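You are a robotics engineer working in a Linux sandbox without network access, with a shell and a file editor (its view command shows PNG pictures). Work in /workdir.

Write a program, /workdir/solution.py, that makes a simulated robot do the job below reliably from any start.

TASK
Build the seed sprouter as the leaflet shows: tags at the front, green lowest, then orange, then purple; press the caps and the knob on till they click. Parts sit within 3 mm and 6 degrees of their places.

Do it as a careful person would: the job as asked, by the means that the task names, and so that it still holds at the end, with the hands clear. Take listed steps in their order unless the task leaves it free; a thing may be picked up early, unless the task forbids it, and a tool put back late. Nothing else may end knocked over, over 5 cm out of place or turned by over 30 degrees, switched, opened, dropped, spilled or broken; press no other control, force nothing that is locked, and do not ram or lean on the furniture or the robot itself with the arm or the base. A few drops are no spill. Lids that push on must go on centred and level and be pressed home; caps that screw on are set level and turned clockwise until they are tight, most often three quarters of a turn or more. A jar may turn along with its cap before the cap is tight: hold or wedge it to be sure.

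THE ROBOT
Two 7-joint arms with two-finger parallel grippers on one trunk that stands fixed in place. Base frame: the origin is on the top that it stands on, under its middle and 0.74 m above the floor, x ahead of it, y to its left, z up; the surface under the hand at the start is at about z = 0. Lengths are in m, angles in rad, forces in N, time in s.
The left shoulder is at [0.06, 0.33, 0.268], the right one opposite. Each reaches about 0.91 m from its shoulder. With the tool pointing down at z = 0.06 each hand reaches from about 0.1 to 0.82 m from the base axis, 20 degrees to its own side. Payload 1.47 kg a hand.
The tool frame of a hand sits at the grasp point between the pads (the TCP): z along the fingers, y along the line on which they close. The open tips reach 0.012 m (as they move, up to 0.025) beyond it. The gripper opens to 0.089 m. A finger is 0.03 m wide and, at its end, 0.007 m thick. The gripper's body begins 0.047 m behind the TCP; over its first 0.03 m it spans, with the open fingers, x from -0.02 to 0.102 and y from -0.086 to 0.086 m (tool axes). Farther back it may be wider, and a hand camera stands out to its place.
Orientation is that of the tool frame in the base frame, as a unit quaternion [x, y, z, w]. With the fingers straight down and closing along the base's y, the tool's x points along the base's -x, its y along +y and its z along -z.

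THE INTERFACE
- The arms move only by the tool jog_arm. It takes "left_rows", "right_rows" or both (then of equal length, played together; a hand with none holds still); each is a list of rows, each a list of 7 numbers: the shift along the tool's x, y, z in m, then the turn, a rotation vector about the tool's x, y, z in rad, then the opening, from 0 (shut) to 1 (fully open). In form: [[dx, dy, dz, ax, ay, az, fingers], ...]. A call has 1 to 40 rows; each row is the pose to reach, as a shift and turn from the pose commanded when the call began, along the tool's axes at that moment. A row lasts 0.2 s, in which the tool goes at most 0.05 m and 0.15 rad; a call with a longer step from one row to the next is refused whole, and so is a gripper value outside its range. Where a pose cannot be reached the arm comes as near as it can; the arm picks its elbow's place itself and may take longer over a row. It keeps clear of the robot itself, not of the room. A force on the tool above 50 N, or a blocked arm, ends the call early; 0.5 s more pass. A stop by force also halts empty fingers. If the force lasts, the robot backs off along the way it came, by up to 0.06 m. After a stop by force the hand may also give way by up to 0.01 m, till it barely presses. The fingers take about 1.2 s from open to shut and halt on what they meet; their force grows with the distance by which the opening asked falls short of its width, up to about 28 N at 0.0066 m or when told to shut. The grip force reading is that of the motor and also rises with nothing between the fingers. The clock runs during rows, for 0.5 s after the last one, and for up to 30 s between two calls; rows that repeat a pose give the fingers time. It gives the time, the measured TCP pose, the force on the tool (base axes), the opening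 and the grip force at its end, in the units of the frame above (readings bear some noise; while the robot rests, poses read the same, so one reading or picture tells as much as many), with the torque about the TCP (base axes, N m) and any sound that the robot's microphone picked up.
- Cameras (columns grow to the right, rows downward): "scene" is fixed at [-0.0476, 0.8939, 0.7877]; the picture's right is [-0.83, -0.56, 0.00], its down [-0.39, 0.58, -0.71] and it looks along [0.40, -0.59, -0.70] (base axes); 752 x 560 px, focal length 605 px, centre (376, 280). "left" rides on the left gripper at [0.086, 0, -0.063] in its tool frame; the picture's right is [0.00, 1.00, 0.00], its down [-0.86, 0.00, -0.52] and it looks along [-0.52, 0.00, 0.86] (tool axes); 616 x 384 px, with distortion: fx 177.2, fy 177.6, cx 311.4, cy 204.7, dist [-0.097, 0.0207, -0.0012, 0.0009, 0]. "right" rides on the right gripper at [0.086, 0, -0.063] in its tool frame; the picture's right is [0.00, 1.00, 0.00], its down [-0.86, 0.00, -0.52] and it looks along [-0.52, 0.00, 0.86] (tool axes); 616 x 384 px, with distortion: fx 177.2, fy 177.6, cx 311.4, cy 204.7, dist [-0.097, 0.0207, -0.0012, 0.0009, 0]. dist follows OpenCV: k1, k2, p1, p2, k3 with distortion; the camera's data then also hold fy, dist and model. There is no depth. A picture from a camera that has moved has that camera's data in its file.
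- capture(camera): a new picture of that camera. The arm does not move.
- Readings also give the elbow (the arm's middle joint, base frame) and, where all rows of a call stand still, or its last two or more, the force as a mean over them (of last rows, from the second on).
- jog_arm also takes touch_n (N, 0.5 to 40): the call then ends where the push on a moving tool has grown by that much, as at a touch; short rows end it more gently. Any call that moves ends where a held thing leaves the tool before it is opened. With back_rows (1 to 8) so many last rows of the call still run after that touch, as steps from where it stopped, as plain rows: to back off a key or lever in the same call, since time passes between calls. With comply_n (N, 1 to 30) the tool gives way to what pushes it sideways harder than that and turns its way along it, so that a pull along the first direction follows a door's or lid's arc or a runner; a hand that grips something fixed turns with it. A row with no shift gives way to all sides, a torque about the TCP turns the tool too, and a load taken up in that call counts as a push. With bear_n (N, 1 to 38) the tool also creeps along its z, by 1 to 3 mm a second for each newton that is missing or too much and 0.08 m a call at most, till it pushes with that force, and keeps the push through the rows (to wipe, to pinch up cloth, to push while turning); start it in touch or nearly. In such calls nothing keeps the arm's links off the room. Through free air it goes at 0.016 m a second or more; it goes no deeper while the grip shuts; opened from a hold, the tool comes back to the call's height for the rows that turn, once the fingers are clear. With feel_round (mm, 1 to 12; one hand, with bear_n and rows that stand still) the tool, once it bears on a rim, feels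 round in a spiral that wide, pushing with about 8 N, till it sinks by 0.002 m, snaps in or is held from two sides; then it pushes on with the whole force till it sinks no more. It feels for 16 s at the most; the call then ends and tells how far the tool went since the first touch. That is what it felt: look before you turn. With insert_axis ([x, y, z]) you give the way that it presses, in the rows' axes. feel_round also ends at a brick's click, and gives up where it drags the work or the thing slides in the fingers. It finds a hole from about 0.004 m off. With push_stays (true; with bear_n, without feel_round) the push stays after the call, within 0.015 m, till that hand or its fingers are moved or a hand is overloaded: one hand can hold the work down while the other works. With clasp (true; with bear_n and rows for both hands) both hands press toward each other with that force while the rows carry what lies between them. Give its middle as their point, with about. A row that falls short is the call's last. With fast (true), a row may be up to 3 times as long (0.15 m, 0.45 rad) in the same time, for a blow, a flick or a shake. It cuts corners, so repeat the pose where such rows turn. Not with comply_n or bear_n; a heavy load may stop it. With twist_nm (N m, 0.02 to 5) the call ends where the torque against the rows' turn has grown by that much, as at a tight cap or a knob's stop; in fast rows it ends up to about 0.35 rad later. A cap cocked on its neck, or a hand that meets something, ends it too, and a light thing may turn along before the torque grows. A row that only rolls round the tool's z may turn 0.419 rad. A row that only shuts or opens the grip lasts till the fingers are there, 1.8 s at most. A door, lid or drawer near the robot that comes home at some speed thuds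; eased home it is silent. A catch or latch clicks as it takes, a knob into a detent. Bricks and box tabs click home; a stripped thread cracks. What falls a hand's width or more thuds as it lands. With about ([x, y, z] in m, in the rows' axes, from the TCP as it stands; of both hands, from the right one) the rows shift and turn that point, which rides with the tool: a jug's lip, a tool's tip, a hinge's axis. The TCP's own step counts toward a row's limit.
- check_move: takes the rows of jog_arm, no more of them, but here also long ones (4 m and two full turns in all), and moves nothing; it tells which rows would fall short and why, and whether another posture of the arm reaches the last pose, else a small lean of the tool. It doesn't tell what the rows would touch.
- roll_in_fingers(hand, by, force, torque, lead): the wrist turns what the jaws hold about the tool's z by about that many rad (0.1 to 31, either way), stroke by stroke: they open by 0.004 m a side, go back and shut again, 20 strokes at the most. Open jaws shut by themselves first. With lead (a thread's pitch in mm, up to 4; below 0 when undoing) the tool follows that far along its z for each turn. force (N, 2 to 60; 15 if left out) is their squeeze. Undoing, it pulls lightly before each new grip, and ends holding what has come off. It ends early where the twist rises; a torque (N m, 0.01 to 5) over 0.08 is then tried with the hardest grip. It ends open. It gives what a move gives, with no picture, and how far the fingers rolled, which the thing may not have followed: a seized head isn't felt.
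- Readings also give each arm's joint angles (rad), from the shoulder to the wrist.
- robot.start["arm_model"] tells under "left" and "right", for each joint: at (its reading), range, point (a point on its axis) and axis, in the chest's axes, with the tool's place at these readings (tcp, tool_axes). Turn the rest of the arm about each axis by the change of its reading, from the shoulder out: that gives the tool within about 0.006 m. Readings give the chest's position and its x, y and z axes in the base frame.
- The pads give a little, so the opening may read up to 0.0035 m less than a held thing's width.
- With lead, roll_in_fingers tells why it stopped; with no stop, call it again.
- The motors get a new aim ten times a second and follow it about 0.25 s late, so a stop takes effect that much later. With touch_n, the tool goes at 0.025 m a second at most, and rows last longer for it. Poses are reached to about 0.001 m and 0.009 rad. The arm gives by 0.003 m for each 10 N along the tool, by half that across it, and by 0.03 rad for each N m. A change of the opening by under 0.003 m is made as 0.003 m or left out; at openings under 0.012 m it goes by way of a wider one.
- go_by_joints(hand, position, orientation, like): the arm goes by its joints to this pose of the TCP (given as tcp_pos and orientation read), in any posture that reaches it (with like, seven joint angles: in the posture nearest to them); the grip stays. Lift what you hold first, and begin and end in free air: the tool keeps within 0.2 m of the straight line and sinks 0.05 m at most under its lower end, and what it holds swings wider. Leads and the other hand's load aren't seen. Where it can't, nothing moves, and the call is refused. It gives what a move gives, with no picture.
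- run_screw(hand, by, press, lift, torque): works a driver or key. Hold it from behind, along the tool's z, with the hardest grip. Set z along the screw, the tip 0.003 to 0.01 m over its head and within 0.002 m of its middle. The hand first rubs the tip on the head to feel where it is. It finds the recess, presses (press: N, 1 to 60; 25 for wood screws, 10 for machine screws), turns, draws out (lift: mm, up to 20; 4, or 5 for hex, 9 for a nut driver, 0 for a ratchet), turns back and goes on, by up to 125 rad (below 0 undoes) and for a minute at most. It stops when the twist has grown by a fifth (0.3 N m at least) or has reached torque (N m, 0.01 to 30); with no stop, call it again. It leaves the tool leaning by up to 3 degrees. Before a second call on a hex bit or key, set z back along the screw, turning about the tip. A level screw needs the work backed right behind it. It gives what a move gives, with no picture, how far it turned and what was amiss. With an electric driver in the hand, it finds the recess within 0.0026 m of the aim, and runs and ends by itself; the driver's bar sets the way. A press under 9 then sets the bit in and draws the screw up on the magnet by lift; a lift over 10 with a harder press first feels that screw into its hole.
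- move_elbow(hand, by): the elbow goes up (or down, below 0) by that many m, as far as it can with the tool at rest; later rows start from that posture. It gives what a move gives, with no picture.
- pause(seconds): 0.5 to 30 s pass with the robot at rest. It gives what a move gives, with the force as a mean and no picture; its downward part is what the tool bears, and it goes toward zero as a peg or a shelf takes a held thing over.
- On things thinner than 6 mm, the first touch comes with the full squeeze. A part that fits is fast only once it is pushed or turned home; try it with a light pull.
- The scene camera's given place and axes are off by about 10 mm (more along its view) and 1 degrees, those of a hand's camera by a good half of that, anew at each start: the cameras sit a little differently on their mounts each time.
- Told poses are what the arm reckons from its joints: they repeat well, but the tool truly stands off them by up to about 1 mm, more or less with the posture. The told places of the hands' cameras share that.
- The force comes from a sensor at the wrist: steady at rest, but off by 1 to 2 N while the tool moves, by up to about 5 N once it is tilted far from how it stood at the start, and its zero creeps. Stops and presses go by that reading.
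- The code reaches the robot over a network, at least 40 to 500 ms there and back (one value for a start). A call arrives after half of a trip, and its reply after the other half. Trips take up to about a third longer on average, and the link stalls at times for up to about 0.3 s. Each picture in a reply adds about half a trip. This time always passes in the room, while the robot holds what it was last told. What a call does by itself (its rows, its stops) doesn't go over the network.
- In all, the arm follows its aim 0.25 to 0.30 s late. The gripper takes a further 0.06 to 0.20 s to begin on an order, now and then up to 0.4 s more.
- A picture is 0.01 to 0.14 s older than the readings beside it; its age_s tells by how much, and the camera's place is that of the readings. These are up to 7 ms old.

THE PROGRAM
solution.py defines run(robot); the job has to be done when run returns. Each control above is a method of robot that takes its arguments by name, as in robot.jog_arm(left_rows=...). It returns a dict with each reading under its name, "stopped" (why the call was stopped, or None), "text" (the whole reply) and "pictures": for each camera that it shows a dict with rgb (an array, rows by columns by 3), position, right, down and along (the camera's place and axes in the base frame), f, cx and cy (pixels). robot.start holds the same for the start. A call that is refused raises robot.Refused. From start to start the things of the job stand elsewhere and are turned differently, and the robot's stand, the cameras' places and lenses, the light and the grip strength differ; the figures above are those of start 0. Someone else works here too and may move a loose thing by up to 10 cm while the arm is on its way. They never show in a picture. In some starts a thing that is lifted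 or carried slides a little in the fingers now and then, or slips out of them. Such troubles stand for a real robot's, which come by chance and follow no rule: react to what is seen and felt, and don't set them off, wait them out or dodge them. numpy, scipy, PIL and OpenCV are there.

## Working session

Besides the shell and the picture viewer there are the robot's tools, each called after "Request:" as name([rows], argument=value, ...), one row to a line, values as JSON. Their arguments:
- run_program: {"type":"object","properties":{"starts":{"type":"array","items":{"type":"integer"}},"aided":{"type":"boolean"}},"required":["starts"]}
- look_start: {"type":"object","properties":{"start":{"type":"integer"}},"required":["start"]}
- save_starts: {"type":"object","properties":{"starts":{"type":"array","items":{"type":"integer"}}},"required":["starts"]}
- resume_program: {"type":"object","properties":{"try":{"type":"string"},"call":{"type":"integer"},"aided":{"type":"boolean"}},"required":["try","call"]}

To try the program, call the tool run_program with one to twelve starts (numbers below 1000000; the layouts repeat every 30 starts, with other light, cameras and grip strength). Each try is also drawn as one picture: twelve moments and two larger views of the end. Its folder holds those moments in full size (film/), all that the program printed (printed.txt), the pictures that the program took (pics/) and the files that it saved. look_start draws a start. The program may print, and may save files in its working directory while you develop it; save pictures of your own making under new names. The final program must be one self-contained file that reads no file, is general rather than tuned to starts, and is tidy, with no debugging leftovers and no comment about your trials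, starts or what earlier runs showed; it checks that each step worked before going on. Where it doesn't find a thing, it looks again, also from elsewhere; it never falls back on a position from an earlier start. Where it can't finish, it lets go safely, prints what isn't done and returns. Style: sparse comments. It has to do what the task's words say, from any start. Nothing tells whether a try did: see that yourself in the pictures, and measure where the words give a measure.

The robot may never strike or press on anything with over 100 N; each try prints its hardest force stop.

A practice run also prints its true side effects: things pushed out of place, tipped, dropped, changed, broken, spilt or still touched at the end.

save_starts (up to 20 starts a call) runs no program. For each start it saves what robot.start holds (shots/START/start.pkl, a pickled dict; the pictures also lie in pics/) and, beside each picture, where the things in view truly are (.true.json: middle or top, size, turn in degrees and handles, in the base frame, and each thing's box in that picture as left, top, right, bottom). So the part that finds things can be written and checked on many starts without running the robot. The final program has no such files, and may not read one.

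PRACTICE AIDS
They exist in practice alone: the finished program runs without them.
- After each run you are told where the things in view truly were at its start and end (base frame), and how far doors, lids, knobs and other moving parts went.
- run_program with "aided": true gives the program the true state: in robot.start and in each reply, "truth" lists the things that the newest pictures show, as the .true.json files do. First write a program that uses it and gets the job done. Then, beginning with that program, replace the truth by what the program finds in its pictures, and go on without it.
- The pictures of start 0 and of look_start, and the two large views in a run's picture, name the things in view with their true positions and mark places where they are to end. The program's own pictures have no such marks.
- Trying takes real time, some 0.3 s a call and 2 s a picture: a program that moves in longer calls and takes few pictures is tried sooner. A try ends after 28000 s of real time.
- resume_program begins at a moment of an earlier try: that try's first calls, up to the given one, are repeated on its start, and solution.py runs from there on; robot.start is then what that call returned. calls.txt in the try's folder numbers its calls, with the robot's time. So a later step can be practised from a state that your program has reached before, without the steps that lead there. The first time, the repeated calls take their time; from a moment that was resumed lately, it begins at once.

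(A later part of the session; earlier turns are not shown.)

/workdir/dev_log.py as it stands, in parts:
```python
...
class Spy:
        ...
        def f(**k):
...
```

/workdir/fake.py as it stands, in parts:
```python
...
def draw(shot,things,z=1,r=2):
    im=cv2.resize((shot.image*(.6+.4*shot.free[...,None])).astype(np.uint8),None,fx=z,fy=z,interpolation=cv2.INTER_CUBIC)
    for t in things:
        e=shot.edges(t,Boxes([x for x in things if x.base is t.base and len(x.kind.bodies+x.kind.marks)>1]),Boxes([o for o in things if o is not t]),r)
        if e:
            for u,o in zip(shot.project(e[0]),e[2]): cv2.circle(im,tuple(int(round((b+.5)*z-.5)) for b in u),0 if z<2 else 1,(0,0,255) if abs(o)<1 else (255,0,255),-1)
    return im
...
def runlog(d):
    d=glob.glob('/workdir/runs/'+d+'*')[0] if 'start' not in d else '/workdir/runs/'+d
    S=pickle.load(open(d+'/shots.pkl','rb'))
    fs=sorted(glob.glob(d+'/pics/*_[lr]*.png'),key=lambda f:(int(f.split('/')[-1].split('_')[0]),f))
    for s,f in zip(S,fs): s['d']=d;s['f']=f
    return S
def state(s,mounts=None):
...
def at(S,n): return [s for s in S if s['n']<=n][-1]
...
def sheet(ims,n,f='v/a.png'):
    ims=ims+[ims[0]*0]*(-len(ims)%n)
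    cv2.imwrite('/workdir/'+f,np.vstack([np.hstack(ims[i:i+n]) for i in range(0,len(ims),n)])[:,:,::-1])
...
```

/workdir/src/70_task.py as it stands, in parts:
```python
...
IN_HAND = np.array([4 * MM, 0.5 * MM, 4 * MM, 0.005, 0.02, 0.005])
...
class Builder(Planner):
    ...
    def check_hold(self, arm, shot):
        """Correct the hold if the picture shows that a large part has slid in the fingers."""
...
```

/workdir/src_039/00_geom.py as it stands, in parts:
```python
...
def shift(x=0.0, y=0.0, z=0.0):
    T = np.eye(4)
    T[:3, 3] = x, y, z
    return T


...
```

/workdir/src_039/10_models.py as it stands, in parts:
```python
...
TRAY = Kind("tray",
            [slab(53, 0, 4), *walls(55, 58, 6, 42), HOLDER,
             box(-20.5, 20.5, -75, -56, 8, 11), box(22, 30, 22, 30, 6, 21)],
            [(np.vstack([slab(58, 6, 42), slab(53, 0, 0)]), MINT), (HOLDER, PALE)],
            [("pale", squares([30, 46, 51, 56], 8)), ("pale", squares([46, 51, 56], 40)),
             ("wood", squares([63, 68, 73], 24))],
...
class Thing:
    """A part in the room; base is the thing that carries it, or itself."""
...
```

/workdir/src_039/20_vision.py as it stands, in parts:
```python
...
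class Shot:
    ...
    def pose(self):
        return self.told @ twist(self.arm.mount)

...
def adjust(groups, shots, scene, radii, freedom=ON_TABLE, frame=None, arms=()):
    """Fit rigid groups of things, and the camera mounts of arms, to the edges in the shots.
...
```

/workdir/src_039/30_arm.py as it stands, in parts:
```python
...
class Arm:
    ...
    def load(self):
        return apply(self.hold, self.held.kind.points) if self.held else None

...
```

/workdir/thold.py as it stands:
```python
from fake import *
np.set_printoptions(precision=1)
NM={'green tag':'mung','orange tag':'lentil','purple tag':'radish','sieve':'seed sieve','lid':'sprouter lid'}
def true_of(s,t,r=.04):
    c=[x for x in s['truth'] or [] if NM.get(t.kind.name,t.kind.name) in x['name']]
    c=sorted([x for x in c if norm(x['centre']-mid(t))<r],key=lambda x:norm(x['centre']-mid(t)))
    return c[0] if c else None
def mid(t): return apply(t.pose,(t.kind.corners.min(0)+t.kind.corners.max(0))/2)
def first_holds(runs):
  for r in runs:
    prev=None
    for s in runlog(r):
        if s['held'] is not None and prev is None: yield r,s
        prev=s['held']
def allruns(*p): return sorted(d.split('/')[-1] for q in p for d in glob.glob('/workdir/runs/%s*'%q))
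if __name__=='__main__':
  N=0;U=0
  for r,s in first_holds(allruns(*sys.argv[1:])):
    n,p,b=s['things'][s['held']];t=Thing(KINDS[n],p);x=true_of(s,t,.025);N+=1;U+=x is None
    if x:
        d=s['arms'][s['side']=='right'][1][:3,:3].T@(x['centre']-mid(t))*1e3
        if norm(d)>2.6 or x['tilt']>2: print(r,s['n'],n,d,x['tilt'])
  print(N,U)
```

View /workdir/v/a.png

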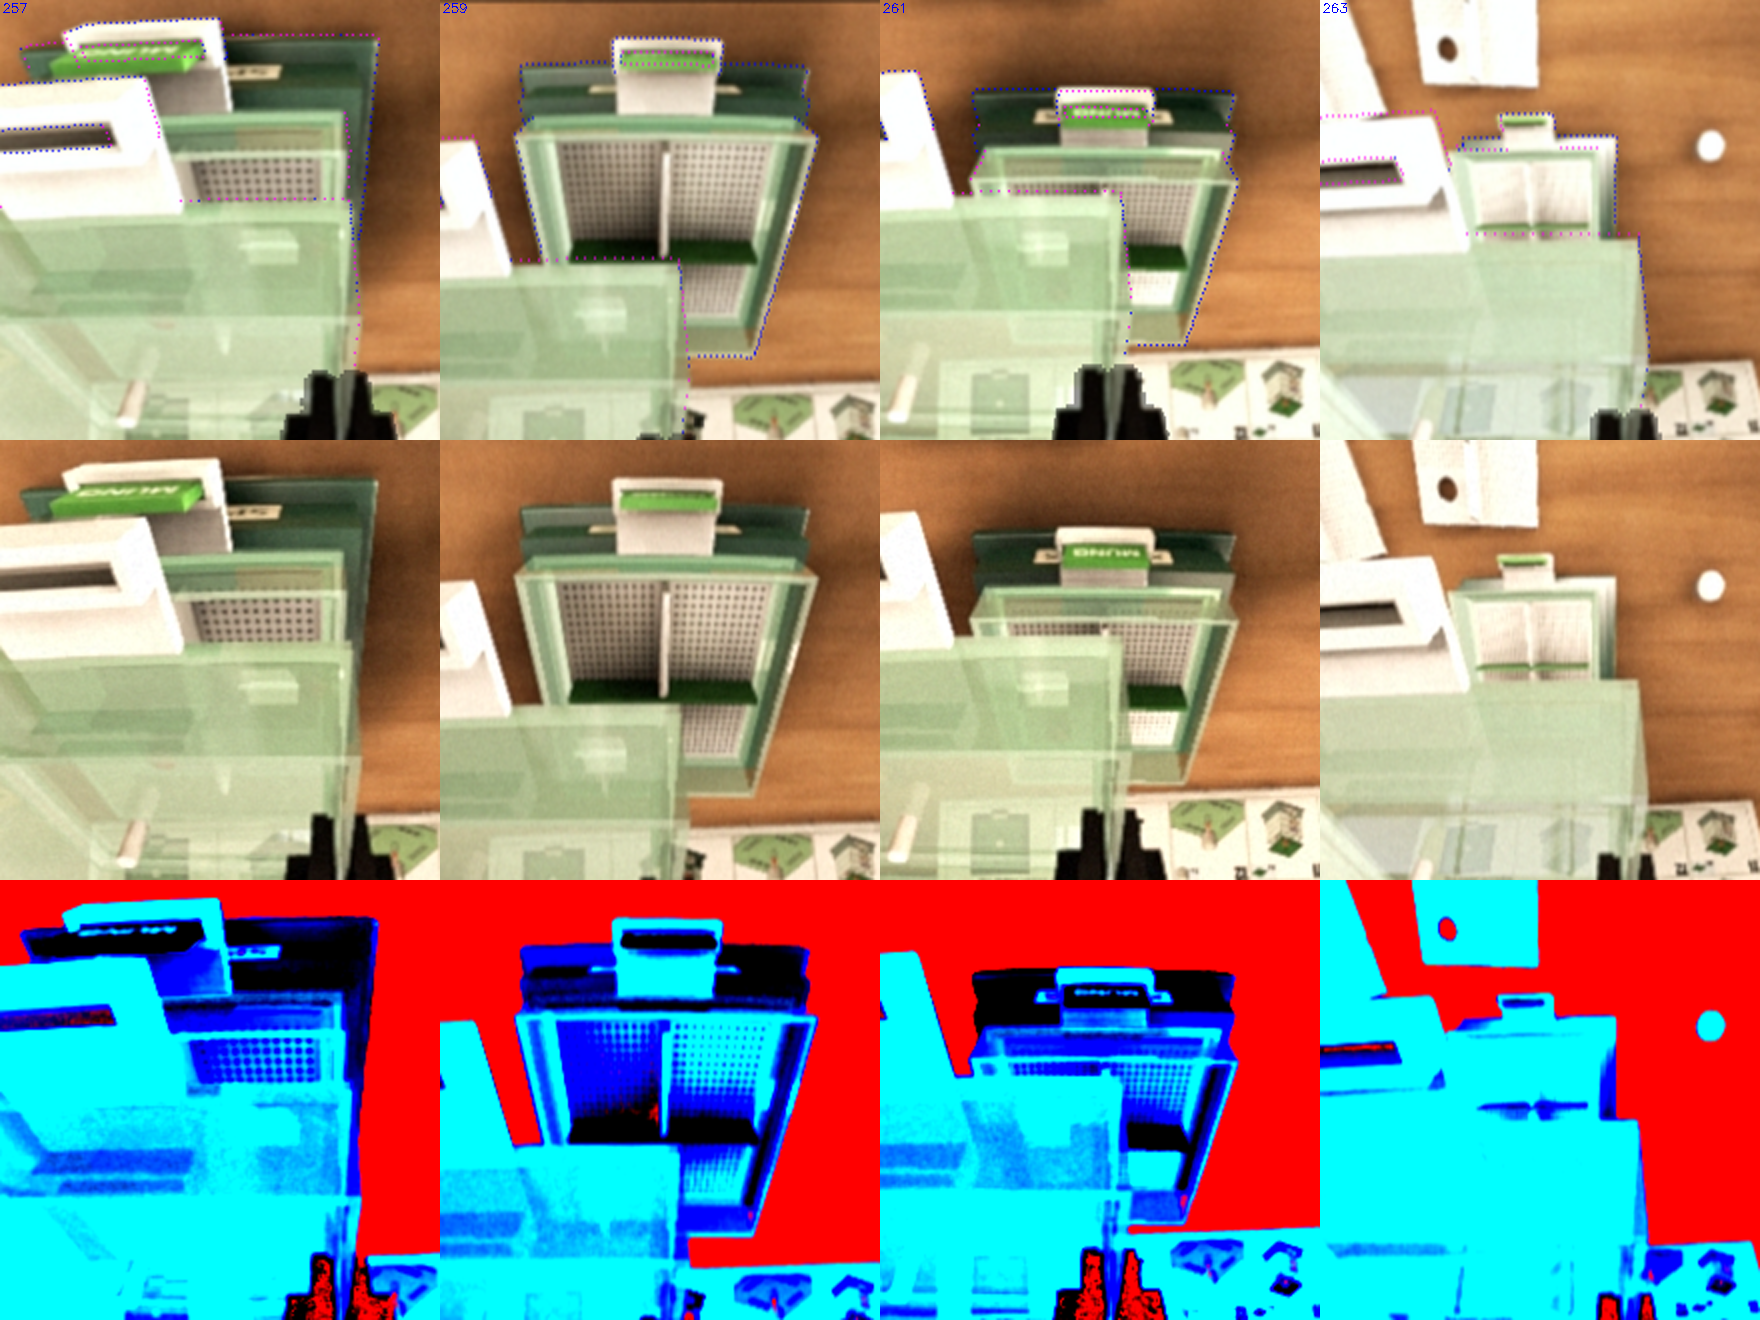

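```bash
cd /workdir && cat > t165.py <<'E'
from thold import *
np.set_printoptions(precision=2)
ims=[]
for r,ns in (('042_start165',(167,228,673,734,749,799)),('038_start155',(136,)),('038_start152',(139,))):
  S=runlog(r)
  for n in ns:
    s=at(S,n);W,sh=state(s);a=sh.arm;a.first_hold=a.hold;t=a.held
    x=true_of(s,t,.03);d0=a.pose[:3,:3].T@(x['centre']-mid(t))*1e3
    W.check_hold(a,sh)
    tr=Thing(TRAY,t.pose);adjust([[tr]],[sh],[],(5,3,2),IN_HAND,a.pose@shift(z=.018))
    print(r,n,'true',d0,x['tilt'],'fit',a.pose[:3,:3].T@(x['centre']-mid(tr))*1e3, 'hold',a.first_hold[:3,3]*1e3)
    im=draw(sh,[tr],1)[0:300,60:520].copy();cv2.putText(im,str(n),(2,14),0,.5,(0,0,255),1);ims.append(im)
sheet(ims,4)
E
python3 t165.py; grep -c . runs/039_start165/calls.txt; python3 - <<'E'
import glob,json,numpy as np
fs=sorted(glob.glob('/workdir/runs/039_start165/pics/*_[lr]*.json'),key=lambda f:int(f.split('/')[-1].split('_')[0]))
print('; '.join('%s %s'%(f.split('/')[-1][:5],(np.array(json.load(open(f))['position'])*100).round().astype(int).tolist()) for f in fs[26:60]))
E
```

```text
hold 0.40828402366863903 [-0.85  2.86  8.97]
042_start165 167 true [0.61 0.06 3.34] 1 fit [0.92 0.66 0.25] hold [ -0.01 -56.5   45.1 ]
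hold 0.7852760736196319 [ -0.5    3.51 -16.72]
042_start165 228 true [-1.06 -0.11  3.41] 1 fit [-0.29 -0.11 -0.05] hold [ -0.37 -56.3   45.1 ]
hold 0.3652694610778443 [-1.88  3.71 22.83]
042_start165 673 true [-0.39 -0.24  4.23] 1 fit [-0.2  -0.48  5.61] hold [ -0.2 -56.5  45.4]
hold 0.49122807017543857 [ 2.87  4.27 -0.37]
042_start165 734 true [ 0.26 -0.48  5.63] 1 fit [-0.5  -0.74  8.35] hold [  0.  -56.5  44.8]
hold 0.35502958579881655 [-0.45  4.83 15.95]
042_start165 749 true [ 0.63 -0.34  4.97] 1 fit [-0.92 -0.89  7.09] hold [  0.  -56.5  44.8]
hold 0.38181818181818183 [-2.06 -0.18  7.34]
042_start165 799 true [-0.91  0.27 -0.28] 0 fit [ 1.23 -0.07 -0.27] hold [ -0.2 -56.5  44.9]
hold 0.5773809523809523 [ 0.56  4.02 37.12]
038_start155 136 true [0.42 0.07 4.8 ] 2 fit [-0.52 -0.02  0.51] hold [ 0.21 56.5  44.7 ]
hold 0.47674418604651164 [-0.65  0.24  3.17]
038_start152 139 true [-0.13  0.43  0.5 ] 0 fit [0.13 0.25 0.21] hold [ 0.58 56.3  44.7 ]
694
103_r [27, -27, 6]; 119_l [33, 4, 16]; 121_l [37, 7, 18]; 135_l [45, 24, 9]; 137_l [39, 14, 16]; 139_l [43, 19, 14]; 153_l [39, 5, 16]; 156_l [41, 10, 18]; 171_r [50, -6, 22]; 173_r [55, -12, 15]; 180_r [34, -34, 17]; 182_r [40, -29, 22]; 184_r [40, -33, 22]; 187_r [39, -36, 39]; 189_r [47, -28, 22]; 191_r [41, -34, 18]; 207_r [41, -34, 17]; 247_r [49, -8, 22]; 249_r [47, -15, 15]; 256_r [41, -34, 17]; 272_r [41, -34, 18]; 312_l [47, -2, 22]; 314_l [53, 4, 15]; 322_l [41, -34, 17]; 333_l [41, -34, 22]; 337_r [39, -44, 21]; 339_r [41, -45, 14]; 346_r [47, -17, 20]; 351_r [47, -16, 21]; 358_r [41, 10, 16]; 360_r [44, 15, 14]; 368_r [39, -35, 20]; 388_r [59, -53, 19]; 390_r [51, -62, 15]
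```

```bash
cd /workdir && ls src && wc -l src/* && cat build.sh
```

```text
00_geom.py
10_models.py
20_vision.py
30_arm.py
40_motion.py
50_finding.py
60_planning.py
70_task.py
   80 src/00_geom.py
  155 src/10_models.py
  277 src/20_vision.py
  220 src/30_arm.py
  120 src/40_motion.py
  388 src/50_finding.py
  210 src/60_planning.py
  347 src/70_task.py
 1797 total
#!/bin/bash
cd /workdir
if [ $# = 0 ]; then cat src/*.py | grep -v "self.note(" > solution.py; else cat src/*.py "$@" > solution.py; fi
python3 -m py_compile solution.py
```

```bash
cd /workdir && cat src/70_task.py
```

```text
FIRST_FLOOR = 0.039
STOREY = 0.035
IN_HAND = np.array([4 * MM, 0.5 * MM, 4 * MM, 0.005, 0.02, 0.005])
IN_PLANE = np.array([1, 0, 1, 0, 1, 0])
LOOSE = np.array([5 * MM, 5 * MM, 5 * MM, 0.05, 0.05, 0.05])
# How far above its seat, in mm, a part may stop and still have entered it.
ENTERED = {TRAY: 2.5, SIEVE: 2.5, CAP: 10, DIVIDER: 6, LID: 2.5, KNOB: 8, **dict.fromkeys(TAGS, 5)}


def steps():
    """Each part and its seat in the basin's frame, in the leaflet's order."""
    for level, tag in enumerate(TAGS):
        floor = FIRST_FLOOR + level * STOREY
        yield TRAY, shift(z=floor)
        yield SIEVE, shift(z=floor + 0.004)
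        yield CAP, shift(0.026, 0.026, floor + 0.005)
        yield tag, shift(0, -0.0782, floor + 0.012)
        yield DIVIDER, shift(z=floor + 0.010)
    yield LID, shift(z=floor + STOREY)
    yield KNOB, shift(z=floor + STOREY + 0.011)


class Builder(Planner):
    def find_mouth(self, thing, shot):
        """Turn a round part end for end if the end that faces the camera belies its pose."""
        kind = thing.kind
        z = min((0, kind.height), key=lambda z: norm(apply(thing.pose, z * EZ) - shot.eye))
        rings = [apply(thing.pose, circles([r], z / MM)) for r in (1.5, 750 * kind.halves[0, 0])]
        centre, rim = sample(shot.image, shot.project(rings))[..., 0]
        self.note("mouth", centre.mean() / np.median(rim), z == 0, norm(thing.middle - shot.eye))
        dark = 0.57 if kind is CAP and abs(thing.pose[2, 2]) < 0.9 else 0.75
        if (centre.mean() < dark * np.median(rim)) != (z == 0):
            thing.pose = reversed_pose(kind, thing.pose)
        thing.checked = norm(thing.middle - shot.eye) < 0.2

    def find_top(self, thing, shot):
        """Turn a lying plate so that its lettering or notch is where the picture has it."""
        kind = thing.kind
        thing.pose = min((thing.pose, reversed_pose(kind, thing.pose)), key=lambda T: np.mean(
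            sample(shot.image, shot.project(apply(T, kind.blank)[None])) @ kind.bodies[0][1]))

    def look_into(self, thing):
        """Look at one end of a lying round part from low down."""
        arm = min(self.arms, key=lambda arm: abs(norm(arm.shoulder - thing.middle) - 0.48)
                  + 0.3 * sum(a is arm for a, _ in thing.failed))
        axis = np.arctan2(thing.pose[1, 2], thing.pose[0, 2])
        turns = [tool_down(0, 0, 0, axis + end) @ turn(-EY * tilt * DEG)
                 for tilt in (25, 12, 0) for end in (0, PI)]
        thing.checked = True
        self.find_mouth(thing, self.locate(arm, thing, turns, (38, 48, 28), 0.112))

    def inspect(self, arm, thing, tool):
        level = tool_down(0, 0, 0, yaw_of(tool))
        if thing.kind in PLATES and upright(thing.pose):
            sides = [level @ turn(EZ * a) for a in (-PI / 2, PI / 2)]
            shot = self.locate(arm, thing, sides, (25, 38), 0.17)
        else:
            shot = self.locate(arm, thing, [level, tool] if upright(thing.pose) else [level])
        if thing.kind in PLATES and thing.pose[2, 2] < 0.85:
            self.find_top(thing, shot)
        if thing.kind.front and not self.face(thing, [shot], self.rest([thing])):
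            self.face(thing, [shot] + self.all_round(thing, thing.middle), self.rest([thing]))
        if thing.kind in ROUND and abs(thing.pose[2, 2]) > 0.9:
            self.find_mouth(thing, shot)

    def check_hold(self, arm, shot):
        """Correct the hold if the picture shows that a large part has slid in the fingers."""
        first, frame = arm.pose @ arm.first_hold, arm.pose @ shift(z=0.018)
        trials = [Thing(arm.held.kind, raised(first, -z * MM)) for z in (0, 5, 10, 15)]
        support = [adjust([[t]], [shot], [], (5, 3, 2), IN_HAND, frame)[0] for t in trials]
        best = np.argmax([s - 10 * abs(first - t.pose)[2, 3] for s, t in zip(support, trials)])
        slide = untwist(inv(frame) @ trials[best].pose @ inv(first) @ frame)
        self.note("hold", support[best], slide[[0, 2, 4]] / MM)
        if support[best] > (0.5 if arm.held.kind is TRAY and slide[2] > 2.5 * MM else 0.6):
            arm.held.pose = frame @ twist(slide * IN_PLANE) @ inv(frame) @ first
            arm.hold = inv(arm.pose) @ arm.held.pose

    def close_on(self, arm, thing, width):
        arm.grip(0)
        if not max(width - 3.5 * MM, 1.5 * MM) < arm.width < width + 1.5 * MM:
            thing.fallen = True
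            raise Trouble("the fingers missed the " + thing.kind.name)

    def take(self, thing, plan):
        arm, hold, tool = plan.arm, plan.hold, thing.pose @ inv(plan.hold)
        arm.opening = self.opening(arm, tool, thing.kind, plan.width)
        self.travel(arm, backed(tool, 0.045), [tool])
        if not self.refine(thing, self.shoot(arm)):
            raise Trouble("the %s is not where it was" % thing.kind.name)
        tool = thing.pose @ inv(hold)
        arm.move(backed(tool, 0.042))
        if arm.feel(tool, 6, 4 * MM)["stopped"] and gap(arm.pose, tool)[0] > 3 * MM:
            raise Trouble("the fingers met something above the " + thing.kind.name)
        if thing.kind in PLATES and not upright(thing.pose):
            arm.feel(backed(tool, -4 * MM), 2, 0.5 * MM)
        self.close_on(arm, thing, plan.width)
        arm.hold = arm.first_hold = twist(untwist(inv(arm.pose) @ tool) * IN_PLANE) @ hold
        arm.held = thing.base = thing
        thing.guesses = [thing.pose]
        if self.escape(arm, tool) is not None:
            tool = self.escape(arm, tool) @ tool
        arm.move(raised(tool, 0.008), step=0.003)
        arm.move(raised(tool, 0.06), step=0.015)

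    def drag(self, thing, plan):
        arm, tool = plan.arm, thing.pose @ inv(plan.hold)
        arm.grip(0)
        self.travel(arm, raised(tool, 0.03), [tool])
        arm.feel(raised(tool, -5 * MM), 2, MM)
        pressed, thing.astray = raised(arm.aim, -1.2 * MM), True
        arm.move(pressed, shift(*(plan.goal - thing.pose)[:2, 3]) @ pressed, step=3 * MM)
        self.note("DRAGGED", arm.force, (pressed - tool)[2, 3] / MM)
        thing.pose = plan.goal
        arm.move(raised(arm.aim, 0.05), step=0.015)

    def let_go(self, arm):
        arm.held = None
        arm.grip(min(arm.width + RELEASE, FULL_OPENING))
        arm.move(backed(arm.aim, 0.02), backed(arm.aim, 0.07), step=0.015)

    def set_down(self, arm, goal):
        thing, tool = arm.held, goal @ inv(arm.hold)
        self.travel(arm, raised(tool, 0.045), [tool])
        arm.move(raised(tool, 0.025))
        arm.feel(raised(tool, -8 * MM), 5 if thing.kind is DIVIDER else 2, 1.5 * MM)
        self.note("down", (arm.pose - tool)[2, 3] / MM)
        thing.pose = y_down(thing.kind, goal)
        self.let_go(arm)

    def hand_over(self, arm, goal):
        """Hold a plate out by its edges, for the other hand to take by its faces."""
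        thing, other, tool = arm.held, self.other(arm), goal @ inv(arm.hold)
        x, grip = -np.sign(inv(arm.hold)[0, 3]) * HANDOVER, GRIPS[thing.kind]
        other.opening = (grip.width + grip.slack) * MM
        z = thing.kind.height - grip.depth * MM
        catch = min((pinch(goal @ flat(x, 0, z, yaw), 0) for yaw in (0, PI)),
                    key=lambda T: self.effort(other, T, other.opening, self.obstacles()))
        self.travel(arm, backed(tool, 0.12))
        self.travel(other, backed(catch, 0.12))
        arm.move(tool, step=0.02)
        other.move(backed(catch, 0.03), step=0.02)
        other.feel(catch, 4, 3 * MM)
        self.close_on(other, thing, grip.width * MM)
        other.held = thing
        other.hold = other.first_hold = inv(catch) @ goal
        self.let_go(arm)
        other.move(backed(catch, 0.07), step=0.02)

    def line_up(self, arm, seat):
        """Hover over the seat until a picture confirms the hold and the sprouter's place."""
        basin = self.basin
        rise = max(t.pose[2, 3] + t.kind.height for t in self.group(basin)) + 0.02 - seat[2, 3]
        for _ in range(4):
            before = basin.pose @ seat @ inv(arm.hold)
            self.travel(arm, raised(before, rise), [before])
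            if arm.width < (GRIPS[arm.held.kind].width - 2.5) * MM:
                raise Trouble("the %s has shifted in the fingers" % arm.held.kind.name)
            shot = self.shoot(arm)
            if arm.held.kind in LARGE:
                self.check_hold(arm, shot)
            if not self.refine(basin, shot):
                self.locate(arm, basin, [before])
                continue
            tool = basin.pose @ seat @ inv(arm.hold)
            if np.dot(gap(before, tool), (1, 0.1)) < 5 * MM:
                arm.move(raised(tool, rise - 6 * MM))
                return tool
        raise Trouble("the %s cannot be lined up" % arm.held.kind.name)

    def lower(self, arm, tool, tries):
        """Let the part down; while it stands on a rim, try the likeliest spot not yet tried."""
        kind = arm.held.kind
        spots = np.stack(np.meshgrid(*[np.linspace(-4, 4, 41)] * 2), -1)
        along, across = (spots @ tool[:2, :2]).transpose(2, 0, 1)
        odds = (1 + (along / 2.4) ** 2 + (across / 1.8) ** 2) ** -2.5
        T, clear = tool, (8 if kind in LARGE else 13) * MM
        for _ in range(tries):
            arm.feel(raised(T, -8 * MM), 8 if kind in ROUND else 3.5, 1.5 * MM)
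            *tried, short = (arm.pose - tool)[:3, 3] / MM
            self.note("short", short, np.array(tried), (T - tool)[:2, 3] / MM)
            if short < -6:
                raise Trouble("the %s meets no seat" % kind.name)
            if short < ENTERED[kind] or arm.clicked:
                return True
            for spot in (tried, (T - tool)[:2, 3] / MM):
                odds *= 1 - 0.8 * np.exp(-(norm(spots - spot, axis=2) / 0.75) ** 4)
            T = shift(*spots.reshape(-1, 2)[cv2.blur(odds, (5, 5)).argmax()] * MM) @ tool
            arm.move(raised(arm.aim, clear), raised(T, short * MM + clear), step=0.008)
        return False

    def push_home(self, arm, thing):
        """Press on a part with the shut fingers; returns how far above its seat it then stands."""
        top = raised(thing.pose @ inv(arm.first_hold), GRIPS[thing.kind].depth * MM)
        arm.grip(0)
        arm.move(raised(top, 0.02))
        arm.feel(raised(top, -0.012), 4, 1.5 * MM)
        self.note("TAP", (arm.pose - top)[2, 3] / MM)
        if thing.kind in ROUND:
            arm.press(42, 4 * MM)
        high = arm.pose[2, 3] - top[2, 3]
        arm.move(raised(arm.aim, 0.06), step=0.015)
        return high

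    def looks_seated(self, arm, thing):
        shot, seat = self.shoot(arm), inv(self.basin.pose) @ thing.pose
        self.refine(self.basin, shot)
        thing.pose = self.basin.pose @ seat
        trial = Thing(thing.kind, thing.pose)
        support = adjust([[trial]], [shot], self.rest([thing]), (5, 3, 2, 2), LOOSE)[0]
        self.note("confirm", support, untwist(inv(thing.pose) @ trial.pose) / MM)
        return support > 0.6 and gap(thing.pose, trial.pose)[0] < 3 * MM

    def insert(self, arm, seat):
        thing, arm.clicked = arm.held, False
        for tries in (6, 14):
            tool, pose = self.line_up(arm, seat), self.basin.pose @ seat
            thing.guesses = [pose, raised(pose, 8 * MM)]
            if self.lower(arm, tool, tries):
                break
        else:
            raise Trouble("the %s does not go in" % thing.kind.name)
        if thing.kind in ROUND:
            arm.press(36, 3 * MM)
        high = (arm.pose @ arm.first_hold - pose)[2, 3]
        thing.pose = pose
        with suppress(Blocked):
            self.let_go(arm)
        if not (arm.clicked if thing.kind in ROUND
                else abs(high) < 2 * MM and self.looks_seated(arm, thing)):
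            thing.astray = True
            if not (-5 * MM < self.push_home(arm, thing) < 2.5 * MM or arm.clicked):
                raise Trouble("the %s did not go home" % thing.kind.name)
            if thing.kind in ROUND and not arm.clicked:
                print("The %s is pressed down, but no click was heard." % thing.kind.name)
        thing.base, thing.astray = self.basin, False
        self.things.sort(key=lambda t: t is thing)

    def transfer(self, thing, seat, aside):
        """Carry a thing one stage on its way to its seat."""
        if thing.astray:
            self.find_part(thing)
        if thing.kind in ROUND and not (upright(thing.pose) or thing.checked or thing.failed):
            self.look_into(thing)
        plan, last = self.plan(thing, self.basin.pose @ seat, aside)
        self.note("plan", thing.kind.name, plan.arm.side, plan.cost, last, plan.goal[:3, 3])
        before, tool = thing.pose, thing.pose @ inv(plan.hold)
        thing.failed.append((plan.arm, tool))
        self.inspect(plan.arm, thing, tool)
        if thing.kind in ROUND and thing.pose[2, 2] * before[2, 2] > 0.9:
            thing.pose = thing.pose @ turn(EZ * yaw_of(inv(thing.pose) @ before))
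        distance, angle = gap(before, thing.pose)
        self.note("seen", distance / MM, angle)
        if distance > 6 * MM or angle > 0.15:
            thing.failed.pop()
            return
        if not plan.width:
            return self.drag(thing, plan)
        self.take(thing, plan)
        if last:
            self.insert(plan.arm, inv(self.basin.pose) @ plan.goal)
        elif gap(plan.goal, MEETING)[0] < MM:
            self.hand_over(plan.arm, plan.goal)
        else:
            self.set_down(plan.arm, plan.goal)
        thing.failed, thing.setbacks = [], 0

    def unload(self, arm, seat):
        """Set the held part down on a free spot."""
        thing, takes = arm.held, [Plan(0, arm, arm.hold, arm.width, None)]
        plan = self.detour(thing, takes, np.eye(4), alike(thing.kind, self.basin.pose @ seat))
        if plan.goal is None:
            plan = self.detour(thing, takes, lying(thing.kind), None)
        if plan.goal is None:
            raise Blocked("no place to set the %s down" % thing.kind.name)
        self.set_down(arm, plan.goal)

    def clear_hands(self, seat):
        """Put down what is still held, if need be right where it is, and draw back."""
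        for arm in self.arms:
            if arm.held:
                with suppress(Trouble):
                    arm.move(raised(arm.aim, 0.04), step=0.01)
                    self.unload(arm, seat)
            if arm.held:
                arm.held.astray = True
                with suppress(Trouble):
                    arm.feel(raised(arm.aim, -arm.aim[2, 3]), 2, 3 * MM)
            if arm.held or self.clearance(arm, arm.q, self.obstacles()) < 0.01:
                with suppress(Trouble):
                    self.let_go(arm)

    def attempt(self, thing, seat, aside=False):
        """Try a transfer, ending with empty hands; True once the thing is in its seat."""
        try:
            self.transfer(thing, seat, aside)
        except Lost:
            raise
        except Trouble as trouble:
            self.note("TROUBLE", trouble)
            print("Setback: %s." % trouble)
            thing.setbacks += 1
            thing.astray |= (thing.fallen or thing.kind in ROUND) and thing.setbacks % 3 == 2
        finally:
            self.clear_hands(seat)
        return thing.base is self.basin

    def lay_out(self):
        """Stand the caps up, and get them and the knob out of the growing sprouter's way."""
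        grown, seats = [Thing(SPROUTER, self.basin.pose)], dict(steps())
        for thing in [t for t in self.things if t.kind in ROUND]:
            for _ in range(8):
                takes = self.takes(thing, thing.pose, grown, 12) if upright(thing.pose) else []
                handy = takes and takes[0].cost < 1.3
                if (handy or thing.setbacks > 2) and not thing.astray and thing.middle[2] < 0.013:
                    break
                self.attempt(thing, seats[thing.kind], aside=True)

    def fetch(self, kind, seat):
        loose = [t for t in self.things if t.kind is kind and t.base is not self.basin]
        loose.sort(key=lambda t: norm(t.middle - self.basin.middle) - upright(t.pose))
        if not any(self.attempt(thing, seat) for thing in (3 * loose)[:3] for _ in range(10)):
            raise Trouble("the %s could not be brought to its seat" % kind.name)

    def park(self):
        for arm in sorted(self.arms, key=lambda arm: -arm.pose[1, 3] * arm.outward):
            with suppress(Trouble):
                self.travel(arm, tool_down(0.38, 0.45 * arm.outward, 0.34, 0))

    def build(self):
        todo = list(steps())
        try:
            self.survey()
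            self.lay_out()
            while todo:
                self.fetch(*todo[0])
                del todo[0]
            print("The sprouter is built.")
        except Exception as trouble:
            self.note("STOPPED", trouble if isinstance(trouble, Trouble) else __import__("traceback").format_exc())
            print("Stopped: %s. Not done: %s." % (trouble, ", ".join(k.name for k, _ in todo)))
        self.park()


def run(robot):
    Builder(robot).build()
```

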